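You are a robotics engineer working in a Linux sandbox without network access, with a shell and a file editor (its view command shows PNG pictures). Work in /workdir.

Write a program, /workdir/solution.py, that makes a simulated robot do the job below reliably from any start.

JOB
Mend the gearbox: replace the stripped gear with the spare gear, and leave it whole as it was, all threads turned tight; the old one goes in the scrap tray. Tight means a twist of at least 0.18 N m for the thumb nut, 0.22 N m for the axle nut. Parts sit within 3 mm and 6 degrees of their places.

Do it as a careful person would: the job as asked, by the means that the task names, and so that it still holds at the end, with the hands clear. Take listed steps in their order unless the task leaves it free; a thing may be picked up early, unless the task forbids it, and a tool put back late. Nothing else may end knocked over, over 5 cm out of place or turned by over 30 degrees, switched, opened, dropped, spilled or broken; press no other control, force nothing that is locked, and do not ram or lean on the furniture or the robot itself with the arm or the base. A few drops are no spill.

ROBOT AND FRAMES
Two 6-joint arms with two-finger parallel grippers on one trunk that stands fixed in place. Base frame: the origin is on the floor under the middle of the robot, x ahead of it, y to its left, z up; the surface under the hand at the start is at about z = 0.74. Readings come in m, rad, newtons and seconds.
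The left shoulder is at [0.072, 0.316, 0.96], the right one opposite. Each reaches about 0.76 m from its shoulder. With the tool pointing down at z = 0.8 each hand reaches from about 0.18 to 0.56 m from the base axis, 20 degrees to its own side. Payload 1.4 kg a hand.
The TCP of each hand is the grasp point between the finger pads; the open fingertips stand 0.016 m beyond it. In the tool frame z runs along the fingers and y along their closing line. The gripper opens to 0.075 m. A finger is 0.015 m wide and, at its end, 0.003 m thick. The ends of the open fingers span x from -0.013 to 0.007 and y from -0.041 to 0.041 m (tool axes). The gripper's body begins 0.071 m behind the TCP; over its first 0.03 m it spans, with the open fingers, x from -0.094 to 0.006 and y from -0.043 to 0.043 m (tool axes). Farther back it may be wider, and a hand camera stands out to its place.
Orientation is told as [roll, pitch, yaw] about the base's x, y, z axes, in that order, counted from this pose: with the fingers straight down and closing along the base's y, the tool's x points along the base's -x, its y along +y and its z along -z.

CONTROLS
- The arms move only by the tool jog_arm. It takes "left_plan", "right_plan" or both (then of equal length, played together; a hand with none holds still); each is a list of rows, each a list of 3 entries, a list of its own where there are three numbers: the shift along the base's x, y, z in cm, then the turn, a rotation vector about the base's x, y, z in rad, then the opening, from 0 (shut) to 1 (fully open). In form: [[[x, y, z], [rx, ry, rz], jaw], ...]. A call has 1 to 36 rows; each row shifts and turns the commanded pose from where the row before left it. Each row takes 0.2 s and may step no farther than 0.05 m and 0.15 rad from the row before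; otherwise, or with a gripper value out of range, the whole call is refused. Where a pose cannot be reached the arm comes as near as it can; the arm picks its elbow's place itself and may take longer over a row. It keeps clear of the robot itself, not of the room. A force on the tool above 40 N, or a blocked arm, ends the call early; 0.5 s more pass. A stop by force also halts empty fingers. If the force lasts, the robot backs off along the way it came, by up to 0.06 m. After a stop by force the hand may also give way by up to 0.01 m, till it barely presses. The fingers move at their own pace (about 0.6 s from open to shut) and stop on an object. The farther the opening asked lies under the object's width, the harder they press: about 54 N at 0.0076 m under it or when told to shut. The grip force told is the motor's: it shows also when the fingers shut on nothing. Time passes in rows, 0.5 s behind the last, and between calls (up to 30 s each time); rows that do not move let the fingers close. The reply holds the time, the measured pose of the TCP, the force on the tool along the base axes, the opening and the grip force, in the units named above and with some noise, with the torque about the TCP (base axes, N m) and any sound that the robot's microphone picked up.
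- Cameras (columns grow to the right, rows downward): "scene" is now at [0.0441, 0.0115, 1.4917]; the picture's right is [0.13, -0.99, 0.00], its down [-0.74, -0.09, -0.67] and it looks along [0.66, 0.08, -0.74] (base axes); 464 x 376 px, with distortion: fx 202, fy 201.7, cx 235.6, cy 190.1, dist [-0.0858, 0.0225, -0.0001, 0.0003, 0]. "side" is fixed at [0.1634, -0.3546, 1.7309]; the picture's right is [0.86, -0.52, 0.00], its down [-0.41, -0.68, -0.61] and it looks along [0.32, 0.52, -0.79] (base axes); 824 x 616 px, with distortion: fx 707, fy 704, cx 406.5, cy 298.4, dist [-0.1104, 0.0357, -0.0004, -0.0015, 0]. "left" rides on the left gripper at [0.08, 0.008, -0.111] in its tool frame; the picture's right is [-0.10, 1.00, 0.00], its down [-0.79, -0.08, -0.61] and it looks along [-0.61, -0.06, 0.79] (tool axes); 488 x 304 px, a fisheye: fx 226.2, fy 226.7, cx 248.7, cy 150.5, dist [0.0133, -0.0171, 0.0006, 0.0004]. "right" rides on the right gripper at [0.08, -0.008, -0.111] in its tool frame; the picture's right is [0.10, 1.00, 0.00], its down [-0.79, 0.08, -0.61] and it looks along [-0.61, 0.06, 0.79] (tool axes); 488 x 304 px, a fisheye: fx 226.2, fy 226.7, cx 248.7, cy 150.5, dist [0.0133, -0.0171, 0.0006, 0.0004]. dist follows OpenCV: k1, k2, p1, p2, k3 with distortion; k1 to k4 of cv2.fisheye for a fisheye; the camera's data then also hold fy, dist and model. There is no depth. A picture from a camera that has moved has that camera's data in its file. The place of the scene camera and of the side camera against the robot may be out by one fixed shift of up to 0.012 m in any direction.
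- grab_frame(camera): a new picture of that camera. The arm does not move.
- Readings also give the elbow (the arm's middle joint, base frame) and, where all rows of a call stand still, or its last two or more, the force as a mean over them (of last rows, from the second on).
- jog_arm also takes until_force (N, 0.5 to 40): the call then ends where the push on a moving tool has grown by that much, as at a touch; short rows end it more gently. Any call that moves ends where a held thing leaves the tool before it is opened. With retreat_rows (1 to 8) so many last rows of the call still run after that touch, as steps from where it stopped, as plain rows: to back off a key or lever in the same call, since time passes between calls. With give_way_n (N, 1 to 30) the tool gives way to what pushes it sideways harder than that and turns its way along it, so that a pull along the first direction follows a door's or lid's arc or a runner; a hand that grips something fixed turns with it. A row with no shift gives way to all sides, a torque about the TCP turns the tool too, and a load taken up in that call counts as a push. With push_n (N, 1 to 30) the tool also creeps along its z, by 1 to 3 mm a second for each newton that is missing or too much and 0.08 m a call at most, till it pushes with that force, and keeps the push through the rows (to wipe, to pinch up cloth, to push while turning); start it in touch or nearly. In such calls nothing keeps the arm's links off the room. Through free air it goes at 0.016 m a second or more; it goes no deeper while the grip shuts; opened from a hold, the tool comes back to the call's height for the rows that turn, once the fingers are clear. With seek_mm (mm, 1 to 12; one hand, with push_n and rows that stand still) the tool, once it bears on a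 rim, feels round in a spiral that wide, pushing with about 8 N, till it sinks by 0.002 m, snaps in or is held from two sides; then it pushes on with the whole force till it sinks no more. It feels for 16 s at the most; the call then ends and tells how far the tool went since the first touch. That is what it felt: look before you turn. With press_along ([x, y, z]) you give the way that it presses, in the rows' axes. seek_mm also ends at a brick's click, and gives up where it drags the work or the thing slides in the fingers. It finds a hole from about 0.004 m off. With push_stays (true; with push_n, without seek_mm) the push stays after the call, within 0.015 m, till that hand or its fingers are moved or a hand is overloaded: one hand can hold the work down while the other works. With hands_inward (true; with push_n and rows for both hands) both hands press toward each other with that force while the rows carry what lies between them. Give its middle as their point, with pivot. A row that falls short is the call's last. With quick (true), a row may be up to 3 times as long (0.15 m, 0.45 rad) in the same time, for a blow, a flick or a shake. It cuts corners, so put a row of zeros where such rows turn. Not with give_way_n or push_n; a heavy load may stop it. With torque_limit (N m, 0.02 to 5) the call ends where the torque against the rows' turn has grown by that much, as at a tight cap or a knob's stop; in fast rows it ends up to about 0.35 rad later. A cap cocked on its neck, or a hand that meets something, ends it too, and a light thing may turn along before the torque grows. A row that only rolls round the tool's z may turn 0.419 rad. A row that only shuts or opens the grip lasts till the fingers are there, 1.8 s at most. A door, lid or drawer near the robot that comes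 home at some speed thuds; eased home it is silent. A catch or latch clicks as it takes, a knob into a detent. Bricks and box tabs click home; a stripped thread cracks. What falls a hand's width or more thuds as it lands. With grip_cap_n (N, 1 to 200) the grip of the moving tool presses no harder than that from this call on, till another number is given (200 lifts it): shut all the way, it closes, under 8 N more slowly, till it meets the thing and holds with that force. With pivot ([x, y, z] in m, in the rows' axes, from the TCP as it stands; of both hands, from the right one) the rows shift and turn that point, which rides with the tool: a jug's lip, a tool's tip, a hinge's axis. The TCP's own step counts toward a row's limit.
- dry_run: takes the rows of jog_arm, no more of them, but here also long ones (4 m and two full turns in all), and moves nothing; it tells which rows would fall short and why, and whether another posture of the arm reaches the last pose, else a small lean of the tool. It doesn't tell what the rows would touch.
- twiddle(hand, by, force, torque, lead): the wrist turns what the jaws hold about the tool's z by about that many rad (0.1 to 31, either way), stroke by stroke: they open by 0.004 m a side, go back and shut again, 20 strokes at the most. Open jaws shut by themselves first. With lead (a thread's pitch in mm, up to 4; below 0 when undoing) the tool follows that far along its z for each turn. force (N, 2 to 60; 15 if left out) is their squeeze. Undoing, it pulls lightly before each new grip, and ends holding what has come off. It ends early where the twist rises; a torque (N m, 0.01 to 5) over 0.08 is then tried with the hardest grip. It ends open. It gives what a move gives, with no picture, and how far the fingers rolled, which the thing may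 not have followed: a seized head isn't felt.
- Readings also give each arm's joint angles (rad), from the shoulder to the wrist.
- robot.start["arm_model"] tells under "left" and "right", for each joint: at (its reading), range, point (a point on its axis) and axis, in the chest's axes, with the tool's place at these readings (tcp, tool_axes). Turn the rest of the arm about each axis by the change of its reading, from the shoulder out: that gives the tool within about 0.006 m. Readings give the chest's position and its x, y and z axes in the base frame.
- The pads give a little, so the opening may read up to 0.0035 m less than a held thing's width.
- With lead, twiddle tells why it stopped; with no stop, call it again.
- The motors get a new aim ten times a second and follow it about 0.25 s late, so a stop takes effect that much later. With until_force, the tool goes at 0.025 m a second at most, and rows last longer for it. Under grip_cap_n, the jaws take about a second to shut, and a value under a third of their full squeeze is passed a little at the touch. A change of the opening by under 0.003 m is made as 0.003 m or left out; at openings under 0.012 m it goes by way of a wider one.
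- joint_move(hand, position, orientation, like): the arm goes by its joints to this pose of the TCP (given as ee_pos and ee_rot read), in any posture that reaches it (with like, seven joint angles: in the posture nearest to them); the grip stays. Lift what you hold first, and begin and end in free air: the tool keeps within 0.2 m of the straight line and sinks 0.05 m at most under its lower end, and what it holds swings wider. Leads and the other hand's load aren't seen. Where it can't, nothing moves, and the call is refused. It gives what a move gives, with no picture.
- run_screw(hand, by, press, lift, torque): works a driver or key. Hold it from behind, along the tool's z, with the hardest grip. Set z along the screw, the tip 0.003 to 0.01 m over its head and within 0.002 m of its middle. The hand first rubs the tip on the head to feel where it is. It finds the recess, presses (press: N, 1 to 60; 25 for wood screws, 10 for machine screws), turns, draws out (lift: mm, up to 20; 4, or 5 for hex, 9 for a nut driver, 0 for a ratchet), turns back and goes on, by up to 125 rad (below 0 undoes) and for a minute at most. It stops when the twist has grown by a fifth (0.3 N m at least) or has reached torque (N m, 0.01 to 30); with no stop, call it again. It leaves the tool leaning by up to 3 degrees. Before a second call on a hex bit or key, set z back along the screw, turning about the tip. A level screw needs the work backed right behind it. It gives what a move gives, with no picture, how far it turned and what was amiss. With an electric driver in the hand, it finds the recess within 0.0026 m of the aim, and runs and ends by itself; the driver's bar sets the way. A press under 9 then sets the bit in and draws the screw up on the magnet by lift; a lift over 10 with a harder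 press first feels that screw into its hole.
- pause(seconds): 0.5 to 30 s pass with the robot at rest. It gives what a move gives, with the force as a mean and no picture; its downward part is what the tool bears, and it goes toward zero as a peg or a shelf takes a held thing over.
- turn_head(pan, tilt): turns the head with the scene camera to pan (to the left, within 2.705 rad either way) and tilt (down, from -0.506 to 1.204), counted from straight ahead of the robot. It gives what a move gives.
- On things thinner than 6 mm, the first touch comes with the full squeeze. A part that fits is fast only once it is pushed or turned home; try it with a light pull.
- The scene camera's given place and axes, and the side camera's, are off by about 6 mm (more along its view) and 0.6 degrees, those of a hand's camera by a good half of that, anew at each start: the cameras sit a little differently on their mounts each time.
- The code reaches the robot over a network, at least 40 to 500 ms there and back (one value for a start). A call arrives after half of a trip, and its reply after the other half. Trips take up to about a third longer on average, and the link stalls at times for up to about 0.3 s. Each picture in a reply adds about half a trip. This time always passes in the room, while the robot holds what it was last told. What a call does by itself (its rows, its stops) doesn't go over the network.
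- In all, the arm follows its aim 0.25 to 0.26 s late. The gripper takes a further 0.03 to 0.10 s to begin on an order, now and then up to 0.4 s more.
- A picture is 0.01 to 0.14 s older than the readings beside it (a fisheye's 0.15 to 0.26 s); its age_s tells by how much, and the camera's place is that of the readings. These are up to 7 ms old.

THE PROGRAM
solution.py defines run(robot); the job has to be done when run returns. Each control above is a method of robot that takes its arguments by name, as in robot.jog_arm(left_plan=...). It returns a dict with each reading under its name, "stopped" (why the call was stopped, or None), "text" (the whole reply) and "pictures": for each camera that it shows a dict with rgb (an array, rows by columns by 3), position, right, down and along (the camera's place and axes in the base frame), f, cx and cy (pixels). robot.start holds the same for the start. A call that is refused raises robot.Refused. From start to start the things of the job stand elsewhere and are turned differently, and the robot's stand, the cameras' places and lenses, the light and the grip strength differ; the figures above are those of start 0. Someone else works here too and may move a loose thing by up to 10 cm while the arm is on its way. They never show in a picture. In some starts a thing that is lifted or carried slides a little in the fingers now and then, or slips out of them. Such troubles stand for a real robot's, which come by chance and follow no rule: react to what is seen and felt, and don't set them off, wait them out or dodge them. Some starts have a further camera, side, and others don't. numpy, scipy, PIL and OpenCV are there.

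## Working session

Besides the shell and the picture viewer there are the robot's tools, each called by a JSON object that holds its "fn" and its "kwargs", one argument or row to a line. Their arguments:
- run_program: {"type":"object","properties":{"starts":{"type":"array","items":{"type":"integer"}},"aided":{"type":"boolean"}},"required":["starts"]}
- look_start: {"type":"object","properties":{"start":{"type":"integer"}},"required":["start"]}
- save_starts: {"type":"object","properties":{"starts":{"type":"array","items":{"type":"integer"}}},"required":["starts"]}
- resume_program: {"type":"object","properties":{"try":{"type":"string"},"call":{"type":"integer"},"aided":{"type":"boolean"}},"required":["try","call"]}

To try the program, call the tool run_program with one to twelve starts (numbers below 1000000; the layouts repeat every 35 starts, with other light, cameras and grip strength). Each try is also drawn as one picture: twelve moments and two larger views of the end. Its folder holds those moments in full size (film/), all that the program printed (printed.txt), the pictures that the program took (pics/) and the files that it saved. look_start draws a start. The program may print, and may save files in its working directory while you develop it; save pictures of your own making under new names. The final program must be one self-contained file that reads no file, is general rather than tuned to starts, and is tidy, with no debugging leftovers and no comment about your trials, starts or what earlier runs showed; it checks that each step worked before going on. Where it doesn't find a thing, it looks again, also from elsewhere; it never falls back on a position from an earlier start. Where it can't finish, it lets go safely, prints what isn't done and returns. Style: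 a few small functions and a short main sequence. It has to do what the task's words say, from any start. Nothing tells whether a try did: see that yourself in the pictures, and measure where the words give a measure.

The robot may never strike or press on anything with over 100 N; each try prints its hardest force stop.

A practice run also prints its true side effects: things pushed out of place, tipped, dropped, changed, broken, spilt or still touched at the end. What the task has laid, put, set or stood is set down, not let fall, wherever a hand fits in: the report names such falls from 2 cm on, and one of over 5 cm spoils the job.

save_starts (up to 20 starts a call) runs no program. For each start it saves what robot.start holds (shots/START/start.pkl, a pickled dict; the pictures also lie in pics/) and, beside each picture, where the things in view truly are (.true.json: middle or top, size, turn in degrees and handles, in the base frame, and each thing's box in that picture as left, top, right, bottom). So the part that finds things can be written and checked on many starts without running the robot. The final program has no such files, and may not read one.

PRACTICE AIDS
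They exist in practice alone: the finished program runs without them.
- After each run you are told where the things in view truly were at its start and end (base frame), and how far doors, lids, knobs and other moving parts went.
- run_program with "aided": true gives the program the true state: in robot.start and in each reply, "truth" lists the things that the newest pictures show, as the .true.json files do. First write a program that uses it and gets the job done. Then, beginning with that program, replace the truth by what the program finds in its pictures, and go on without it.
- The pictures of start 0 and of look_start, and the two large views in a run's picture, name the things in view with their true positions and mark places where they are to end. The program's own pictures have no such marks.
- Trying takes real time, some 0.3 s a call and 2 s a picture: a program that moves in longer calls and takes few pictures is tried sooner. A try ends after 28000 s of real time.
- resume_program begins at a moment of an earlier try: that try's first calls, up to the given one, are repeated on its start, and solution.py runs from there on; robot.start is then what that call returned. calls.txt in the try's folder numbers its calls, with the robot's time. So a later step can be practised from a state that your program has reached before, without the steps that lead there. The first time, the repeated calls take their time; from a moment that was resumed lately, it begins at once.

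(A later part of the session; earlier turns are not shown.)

```bash
cd /workdir && for r in runs/025*; do echo $r; sed -n 1,62p $r/printed.txt | grep -vE "^>>" | cut -c1-200; done | head -190
```

```text
runs/025_start36
right [ 400.3 -306.8  882.8]
left [174.2 530.6 884.3]
2 t3  move r  tcp [ 400.5 -307.3  967.8] yaw 0 miss [ 0.2 -0.5 -2.2] F [-3.8  0.4 -1.3] w 75.0 
3 t7  move r  tcp [ 277.6 -199.5  974.2] yaw 51 miss [-2.4  0.5  4.2] F [2.4 0.5 1.2] w 75.0 
4  calibrate right 0.91 [ 0.1  2.4 -1.  -2.9  8.2 -1.5]
6 t10  move l  tcp [173.5 528.9 972.4] yaw 1 miss [-0.7 -1.7  2.4] F [ 0.9  0.3 -1.8] w 75.0 
7 t15  move l  tcp [280.8 199.7 967.4] yaw -52 miss [ 0.8 -0.3 -2.6] F [-1.1  1.4 -0.2] w 75.0 
8  calibrate left 0.91 [ 1.5  2.2  0.4  0.1  0.8 -1.3]
9 t19  move r  tcp [ 292.4 -302.3  948.2] yaw 0 miss [-7.6 -2.3 -1.8] F [-2.2  0.8 -0.3] w 75.0 
11 t24  move l  tcp [409.6 259.6 986.9] yaw -0 miss [-0.4 -0.4 -3.1] F [-2.9  0.5 -1.6] w 75.0 
13 t25  fit l err [ -7.6   0.2   1.9   5.7  -9.3 -61.3] box 0.71   
14 t28  move l  tcp [-42.1 -48.1 197.3] yaw 0 miss [-2.1  1.9 -2.7] F [-4.7 -0.4 -0.9] w 75.0 
16 t28  fit l err [ -4.9  -0.1   1.4   6.9 -10.7 -61.6] box 0.71   
16 t28  fit l err [ -4.9  -0.1   1.4   6.8 -10.5 -61.6] box 0.72   
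17 t33  move l  tcp [-43.7  51.2 198. ] yaw 0 miss [-3.7  1.2 -2. ] F [-3.7 -1.4 -0.5] w 75.0 
19 t34  fit l err [  0.4  -0.8   1.4   6.3  -7.5 -54.3] box 0.71   
19 t34  fit l err [  0.5  -0.8   1.4   6.2  -7.4 -54.4] box 0.71   
20 t38  move l  tcp [-38.8 -52.  202. ] yaw -1 miss [ 1.2 -2.   2. ] F [ 3.8 -0.1  0.6] w 75.0 
22 t39  fit l err [  0.1   1.2   1.5   6.5 -10.1  -2.7] box 0.73   
22 t39  fit l err [ 0.2  1.2  1.5  6.5 -9.7 -2.6] box 0.73   
23 t43  move l  tcp [ -42.7 -160.7  197.6] yaw -1 miss [-2.7 -0.7 -2.4] F [-3.9  2.  -0.7] w 75.0 
25 t44  fit l err [ -0.8   1.7   1.7   8.8 -11.   -8.9] box 0.7   
25 t44  fit l err [ -0.9   1.7   1.6   8.9 -11.2  -9. ] box 0.7   
26 t51  move l  tcp [-199.    99.6  228.1] yaw 0 miss [-1.9 -0.4 -1.9] F [-1.9 -1.6 -1.4] w 75.0 
checkpoint survey  29
   real time 02:04:05
frame [457.1 349.6 740. ] 0.2 []
pinion [457.4 266.4 772. ] 19.9 []
stripped gear [457.2 306.7 772. ] -110.2 [(array([457., 307., 786.]), -90.0, 0)]
spare gear [389. 241. 740.] -0.0 [(array([388., 234., 754.]), -78.0, 0)]
output gear [457.1 349.6 788. ] -24.4 [(array([457., 350., 827.]), -90.0, 0)]
bridge [457.2 317.  804. ] 0.2 [(array([457., 317., 809.]), -90.0, 0)]
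near thumb nut [457.5 236.6 814. ] 0.2 [(array([457., 398., 821.]), -90.0, 0), (array([457., 237., 821.]), -90.0, 0)]
far thumb nut [456.9 397.3 814. ] 0.2 [(array([457., 398., 821.]), -90.0, 0), (array([457., 237., 821.]), -90.0, 0)]
wheel [457.1 349.6 836. ] -0.2 [(array([457., 350., 854.]), -90.0, 0)]
spacer [457.1 349.6 873.3] 0.2 [(array([457., 350., 877.]), -90.0, 0)]
axle nut [457.1 349.6 882. ] -17.4 [(array([457., 350., 891.]), -90.0, 0)]
tray [ 629. -164.  740.] 78.8 [(array([ 618., -167.,  744.]), -106.0, None), (array([ 618., -167.,  754.]), -106.0, 0)]
<< stroke_span (np.float64(-1.9164943550341265), np.float64(2.010496461953115)) 
30 t60  move l  tcp [  1.5  -2.7 184.8] yaw -110 miss [ 1.5 -2.7 -1.2] F [-0.6  0.8  1.6] w 58.1 
32 t61  fit l err [-0.3 -0.8  2.2  3.  -7.2  0.6] box 0.6   
33 t64  move l  tcp [  1.6   0.6 160. ] yaw -109 miss [ 1.6  0.6 -1. ] F [ 0.6 -0.5  2. ] w 58.1 
34 t66  nudge [-1.6 -0.6]  tcp [ -0.3  -0.9 160.3] yaw -109
36  stroke yaw 114 rise 2.7 h 0.0 nut [-0.5 -0.9 21. ] F [-1.8  0.5 -7.8] Mz -0.09 w 36.3  [(892.0, 133.0)]
40 t86  fit l err [-0.4 -3.2  1.5  2.  -4.1 -3.7] box 0.62   
41 t88  nudge [-2.3 -0.3]  tcp [  0.5  -1.1 161.6] yaw -110
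43  stroke yaw 114 rise 2.5 h 0.8 nut [-3.9 -1.5 21.3] F [ 0.1 -0.8 -7.5] Mz -0.09 w 37.2  [(893.0, -4.0)]
47 t109  fit l err [-0.5 -3.2  1.3  1.5 -3.3 -4.5] box 0.62   
49  stroke yaw 114 rise 2.4 h 1.6 nut [-3.8 -2.  22.6] F [-2.1 -1.2 -8.4] Mz -0.06 w 37.4  [(893.0, -141.0)]
53 t129  fit l err [-0.6 -3.2  1.5  2.  -2.3 -4.8] box 0.63   
55  stroke yaw 115 rise 2.5 h 2.3 nut [-5.3 -2.1 22.3] F [-1.6  0.  -7.3] Mz -0.08 w 37.4  [(894.0, 83.0)]
59 t150  fit l err [-0.5 -3.4  1.4  1.4 -3.  -4.5] box 0.61   
61  stroke yaw 114 rise 2.2 h 3.1 nut [-4.1 -2.3 21.4] F [-1.9 -0.7 -8.1] Mz -0.07 w 36.7  [(895.0, -54.0)]
65 t171  fit l err [-0.6 -3.4  1.3  1.9 -2.3 -4. ] box 0.61   
66 t173  nudge [-0.3 -2.2]  tcp [ -0.2   0.4 163.4] yaw -109
68  stroke yaw 114 rise 3.0 h 3.9 nut [-5.4 -1.6 20.4] F [-0.3  0.6 -7.3] Mz -0.04 w 36.3  [(896.0, 169.0)]
72 t193  fit l err [-0.6 -3.4  1.4  1.6 -1.9 -4.6] box 0.59   
runs/025_start39
right [ 397.7 -303.7  883. ]
left [399.4 301.3 886. ]
2 t4  move r  tcp [ 395.9 -304.2  965.4] yaw 0 miss [-1.8 -0.5 -4.6] F [-4.2 -0.2 -0.9] w 75.0 
3 t7  move r  tcp [ 279.6 -200.   973.7] yaw 52 miss [-0.4  0.   3.7] F [2.  1.3 0.7] w 75.0 
4  calibrate right 0.91 [-0.3  2.1  2.6 -5.2  0.7  0.7]
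6 t11  move l  tcp [399.2 300.9 969.3] yaw -1 miss [-0.2 -0.3 -0.7] F [-3.   0.4 -1.4] w 75.0 
7 t15  move l  tcp [279.9 199.7 974.4] yaw -52 miss [-0.1 -0.3  4.4] F [ 2.7 -1.5  1. ] w 75.0 
8  calibrate left 0.86 [-0.1 -1.9  1.3  3.6  6.5 -0.8]
9 t19  move r  tcp [ 294.7 -301.2  946.3] yaw -0 miss [-5.3 -1.3 -3.7] F [-2.5 -0.1 -1.1] w 75.0 
11 t24  move l  tcp [408.1 261.  985.2] yaw 0 miss [-1.9  1.  -4.8] F [-3.3 -0.2 -1.8] w 75.0 
13 t26  fit l err [-13.    7.7   5.8 -25.3 -41.6 -73.2] box 0.62   
14 t29  move l  tcp [-41.3 -50.1 197.5] yaw -0 miss [-1.3 -0.1 -2.5] F [-4.6  1.9 -0.5] w 75.0 
16 t30  fit l err [-19.8  -0.4   2.2 -17.6 -48.9 -68.1] box 0.68   
16 t30  fit l err [-19.8  -0.4   2.1 -17.6 -49.  -68.2] box 0.68   
17 t35  move l  tcp [-40.9  52.3 197.4] yaw 0 miss [-0.9  2.3 -2.6] F [-4.8  0.7 -1.7] w 75.0 
19 t36  fit l err [ -7.4   3.4   2.7 -21.8 -48.5 -66.5] box 0.69   
19 t36  fit l err [ -7.4   3.4   2.7 -21.7 -48.6 -66.6] box 0.69   
20 t41  move l  tcp [-42.5 -51.9 197.9] yaw -0 miss [-2.5 -1.9 -2.1] F [-5.2  1.3 -2. ] w 75.0 
22 t42  fit l err [ -0.4  -0.3   2.2 -15.4 -50.4  35. ] box 0.68   
22 t42  fit l err [ -0.4  -0.3   2.1 -15.7 -50.7  34.6] box 0.68   
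23 t47  move l  tcp [ -39.8 -164.7  202.3] yaw -1 miss [ 0.2 -4.7  2.3] F [-2.7  2.4 -0.7] w 75.0 
25 t48  fit l err [ -0.8  -1.7   1.3 -14.6 -48.8  34.4] box 0.66   
25 t48  fit l err [ -0.8  -1.7   1.3 -14.6 -48.8  34.4] box 0.66   
26 t56  move l  tcp [-248.   102.4  233.6] yaw 0 miss [-0.7  2.4  3.6] F [ 2.1 -0.1  0.6] w 75.0 
checkpoint survey  29
   real time 02:04:08
frame [507.3 252.  740. ] 0.5 []
pinion [508.  168.8 772. ] 35.9 []
stripped gear [507.7 209.1 772. ] -73.7 [(array([507., 207., 786.]), -90.0, 0)]
spare gear [623.  73. 740.] -0.0 [(array([633.,  81., 754.]), -140.0, 0)]
output gear [507.3 252.  788. ] -14.5 [(array([507., 250., 827.]), -90.0, 0)]
bridge [507.6 219.4 804. ] 0.5 [(array([507., 217., 809.]), -90.0, 0)]
near thumb nut [508.3 139.  814. ] 0.5 [(array([507., 298., 821.]), -90.0, 0), (array([507., 137., 821.]), -90.0, 0)]
far thumb nut [506.9 299.7 814. ] 0.5 [(array([507., 298., 821.]), -90.0, 0), (array([507., 137., 821.]), -90.0, 0)]
wheel [507.3 252.  836. ] 0.2 [(array([507., 250., 854.]), -90.0, 0)]
spacer [507.3 252.  873.3] 0.5 [(array([507., 250., 877.]), -90.0, 0)]
axle nut [507.3 252.  882. ] -15.0 [(array([507., 250., 891.]), -90.0, 0)]
tray [ 617. -182.  740.] 67.5 [(array([ 625., -177.,  744.]), -107.0, None), (array([ 625., -177.,  754.]), -107.0, 0)]
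<< stroke_span (np.float64(0.9689641020339592), np.float64(2.016161653230557)) 
30 t64  move l  tcp [ -2.    0.8 184.6] yaw 54 miss [-2.   0.8 -1.4] F [-5.   1.3 -0.6] w 58.0 
32 t65  fit l err [  1.1   3.2   2.1  -7.6 -44.3  45.6] box 0.7   
33 t69  move l  tcp [ -1.   -1.4 159.1] yaw 55 miss [-1.  -1.4 -1.9] F [-1.6 -0.9  0.8] w 58.0 
34 t70  nudge [1.  1.4]  tcp [  1.    0.6 158.6] yaw 55
35 t72  move l  tcp [ -1.7   0.1 160.1] yaw 56 miss [-1.7  0.1 -0.9] F [ 3.3 -0.3 -0.6] w 58.0 
36  stroke yaw 115 rise -1.6 h 0.0 nut [-2.6 -2.6 16.5] F [-1.3  0.8 -7.6] Mz -0.06 w 37.8  [(891.0, -31.0)]
39 t82  fit l err [  1.6   4.7   2.1  -7.6 -47.5  49.6] box 0.67   
40  stroke yaw 115 rise -1.1 h 0.2 nut [-1.7 -0.8 17.7] F [-1.1  1.2 -6. ] Mz -0.07 w 36.3  [(891.0, 26.0)]
43 t92  fit l err [  1.9   4.8   2.1  -8.9 -49.2  51.6] box 0.65   
44  stroke yaw 115 rise -0.9 h 0.4 nut [-1.9 -0.5 17.2] F [ 1.   0.3 -5.8] Mz -0.03 w 37.5  [(892.0, 85.0)]
47 t102  fit l err [  2.    4.5   1.8  -7.2 -48.5  50.3] box 0.66   
48  stroke yaw 115 rise -1.2 h 0.6 nut [-1.  -0.7 17.7] F [-1.   1.  -8.8] Mz -0.07 w 37.5  [(892.0, 144.0)]
51 t112  fit l err [  2.1   4.7   1.9  -7.8 -46.1  51.6] box 0.66   
52  stroke yaw 114 rise -1.2 h 0.8 nut [-1.3 -0.5 18.4] F [-1.  -0.7 -7. ] Mz -0.07 w 36.3  [(892.0, -157.0)]
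55 t122  fit l err [  1.9   4.7   2.   -7.3 -48.8  50.7] box 0.66   
56  stroke yaw 115 rise -1.3 h 1.0 nut [-0.7 -0.5 17. ] F [ 0.7  0.3 -6.3] Mz -0.07 w 37.5  [(892.0, -98.0)]
59 t132  fit l err [  2.    4.7   2.1  -7.3 -50.3  50.4] box 0.67   
60  stroke yaw 114 rise -0.8 h 1.3 nut [-0.7 -0.5 18.7] F [-1.2 -0.2 -8.9] Mz -0.07 w 37.2  [(893.0, -39.0)]
runs/025_start44
right [ 399.1 -300.4  883. ]
left [399.5 295.8 883. ]
2 t4  move r  tcp [ 396.8 -300.7  966.7] yaw 1 miss [-2.3 -0.3 -3.3] F [-4.3 -0.6 -1.5] w 75.0 
3 t8  move r  tcp [ 279.2 -198.8  974.3] yaw 51 miss [-0.8  1.2  4.3] F [2.6 0.4 1.4] w 75.0 
4  calibrate right 0.9 [-0.4 -0.4 -2.  -6.9  2.   2. ]
6 t12  move l  tcp [400.7 295.3 968.6] yaw -1 miss [ 1.1 -0.4 -1.4] F [-3.7  0.7 -1.5] w 75.0 
7 t16  move l  tcp [278.3 199.4 973.6] yaw -52 miss [-1.7 -0.6  3.6] F [ 2.4 -1.2  1.5] w 75.0 
8  calibrate left 0.7 [-3.9 -0.9 -2.3 -3.9  0.   1. ]
9 t21  move r  tcp [ 293.5 -300.5  947.3] yaw -0 miss [-6.5 -0.6 -2.7] F [-3.   0.8 -1.6] w 75.0 
11 t26  move l  tcp [407.5 262.  985. ] yaw -0 miss [-2.5  2.  -5. ] F [-3.5  0.9 -0.8] w 75.0 
13 t27  fit l err [-10.8  -8.3   1.3  24.3  22.3  75.3] box 0.68   
14 t32  move l  tcp [-41.  -52.8 198.1] yaw -0 miss [-1.  -2.8 -1.9] F [-5.5  3.3 -2.5] w 75.0 
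16 t33  fit l err [ 2.5  6.  -0.9 26.8 16.5 75.1] box 0.74   
16 t33  fit l err [ 2.5  6.  -0.9 26.7 16.4 75.1] box 0.74   
17 t39  move l  tcp [-40.   50.9 201.5] yaw -0 miss [-0.   0.9  1.5] F [ 4.1 -1.9  1.7] w 75.0 
19 t40  fit l err [-5.3 -1.9  0.1 22.7 17.  74.9] box 0.72   
19 t40  fit l err [-5.3 -1.9  0.1 22.8 16.9 74.8] box 0.72   
20 t45  move l  tcp [-41.4 -50.4 199. ] yaw -0 miss [-1.4 -0.4 -1. ] F [-5.6  2.2 -1.1] w 75.0 
22 t46  fit l err [ -1.2   1.1  -1.1  26.6  15.1 -47. ] box 0.74   
22 t46  fit l err [ -1.2   1.1  -1.1  26.6  15.  -47. ] box 0.74   
23 t52  move l  tcp [ -40.9 -161.2  203.1] yaw 6 miss [-0.9 -1.2  3.1] F [ 1.3  0.  -0.9] w 75.0 
25 t53  fit l err [ -3.5   1.5  -2.4  24.   23.9 -38.7] box 0.71   
25 t53  fit l err [ -3.5   1.5  -2.3  23.8  23.9 -38.5] box 0.71   
26 t61  move l  tcp [-246.    99.9  233.1] yaw -0 miss [ 0.3 -0.1  3.1] F [ 1.6 -0.4  0.2] w 75.0 
checkpoint survey  29
   real time 02:04:11
frame [506.3 147.2 740. ] -0.0 []
pinion [506.2  64.  772. ] 13.4 []
stripped gear [506.2 104.3 772. ] -73.9 [(array([507., 107., 786.]), -90.0, 0)]
spare gear [698. 100. 740.] -0.0 [(array([685.,  93., 754.]), 82.0, 0)]
output gear [506.3 147.2 788. ] -12.8 [(array([507., 150., 827.]), -90.0, 0)]
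bridge [506.3 114.6 804. ] -0.0 [(array([507., 117., 809.]), -90.0, 0)]
near thumb nut [506.2  34.2 814. ] -0.0 [(array([507., 198., 821.]), -90.0, 0), (array([507.,  37., 821.]), -90.0, 0)]
far thumb nut [506.3 194.9 814. ] -0.0 [(array([507., 198., 821.]), -90.0, 0), (array([507.,  37., 821.]), -90.0, 0)]
wheel [506.3 147.2 836. ] -0.3 [(array([507., 150., 854.]), -90.0, 0)]
spacer [506.3 147.2 873.3] -0.0 [(array([507., 150., 877.]), -90.0, 0)]
axle nut [506.3 147.2 882. ] -19.0 [(array([507., 150., 891.]), -90.0, 0)]
tray [ 506. -149.  740.] 11.2 [(array([ 491., -151.,  744.]), -175.0, None), (array([ 491., -151.,  754.]), -175.0, 0)]
<< stroke_span (np.float64(0.7847207120107519), np.float64(1.6573853380079167)) 
30 t70  move l  tcp [ -2.1  -0.1 184.2] yaw 44 miss [-2.1 -0.1 -1.8] F [-5.1  1.7 -1.2] w 58.0 
32 t71  fit l err [ -1.   -1.   -1.7  19.3  19.  -34.3] box 0.73   
33 t75  move l  tcp [ -0.4   2.9 159.5] yaw 45 miss [-0.4  2.9 -1.5] F [-2.   0.1  0.4] w 58.0 
34 t76  nudge [ 0.4 -2.9]  tcp [ -0.6  -1.2 161.1] yaw 45
35  stroke yaw 94 rise 1.6 h 0.0 nut [-1.9  0.  20.7] F [ 0.7 -0.9 -5.5] Mz -0.10 w 37.2  [(891.0, -40.0)]
38 t86  fit l err [  0.4  -0.5  -0.7  18.4  14.  -32.2] box 0.71   
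39  stroke yaw 94 rise 2.7 h 0.2 nut [ 2.4  1.7 21.7] F [ 1.6  0.  -4.7] Mz -0.08 w 36.8  [(891.0, 8.0)]
42 t96  fit l err [  0.6  -0.5  -0.5  17.3  12.4 -32.7] box 0.69   
43  stroke yaw 94 rise 2.6 h 0.3 nut [-0.9  1.1 20.9] F [ 0.3  1.5 -5.3] Mz -0.08 w 37.8  [(892.0, 57.0)]
46 t106  fit l err [  0.5  -0.7  -0.7  17.   13.3 -32.6] box 0.72   
47  stroke yaw 94 rise 2.3 h 0.5 nut [ 0.4  1.  20.7] F [-1.4  2.4 -5.3] Mz -0.09 w 36.8  [(892.0, 107.0)]
50 t116  fit l err [  0.3  -0.5  -0.5  16.7  14.8 -32.9] box 0.7   
51  stroke yaw 94 rise 2.6 h 0.7 nut [-0.6  0.8 21.8] F [ 0.8  0.6 -4. ] Mz -0.05 w 37.3  [(892.0, 156.0)]
54 t126  fit l err [  0.3  -0.5  -0.4  16.2  16.6 -31.8] box 0.7   
55  stroke yaw 94 rise 2.4 h 0.9 nut [ 0.3  0.9 20.8] F [-2.9  1.  -5. ] Mz -0.05 w 37.7  [(892.0, -154.0)]
58 t136  fit l err [ -0.   -0.8  -0.3  16.4  15.2 -34.9] box 0.71   
59  stroke yaw 94 rise 2.9 h 1.0 nut [ 0.8  0.8 22. ] F [-0.4  1.3 -4.6] Mz -0.07 w 36.2  [(892.0, -105.0)]
62 t146  fit l err [  0.5  -0.5  -0.6  16.6  14.3 -31.7] box 0.71   
```

```bash
cd /workdir; ls; wc -l src/*.py
```

```text
__pycache__
attic
dev.py
list.txt
mont.py
mounts.pkl
old
old2
ov.py
pics
runs
shots
solution.py
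src
start0
tmp
tools_list.py
tools_list2.py
  230 src/arm.py
  163 src/bench.py
  572 src/job.py
   78 src/parts.py
  392 src/vis.py
 1435 total
```

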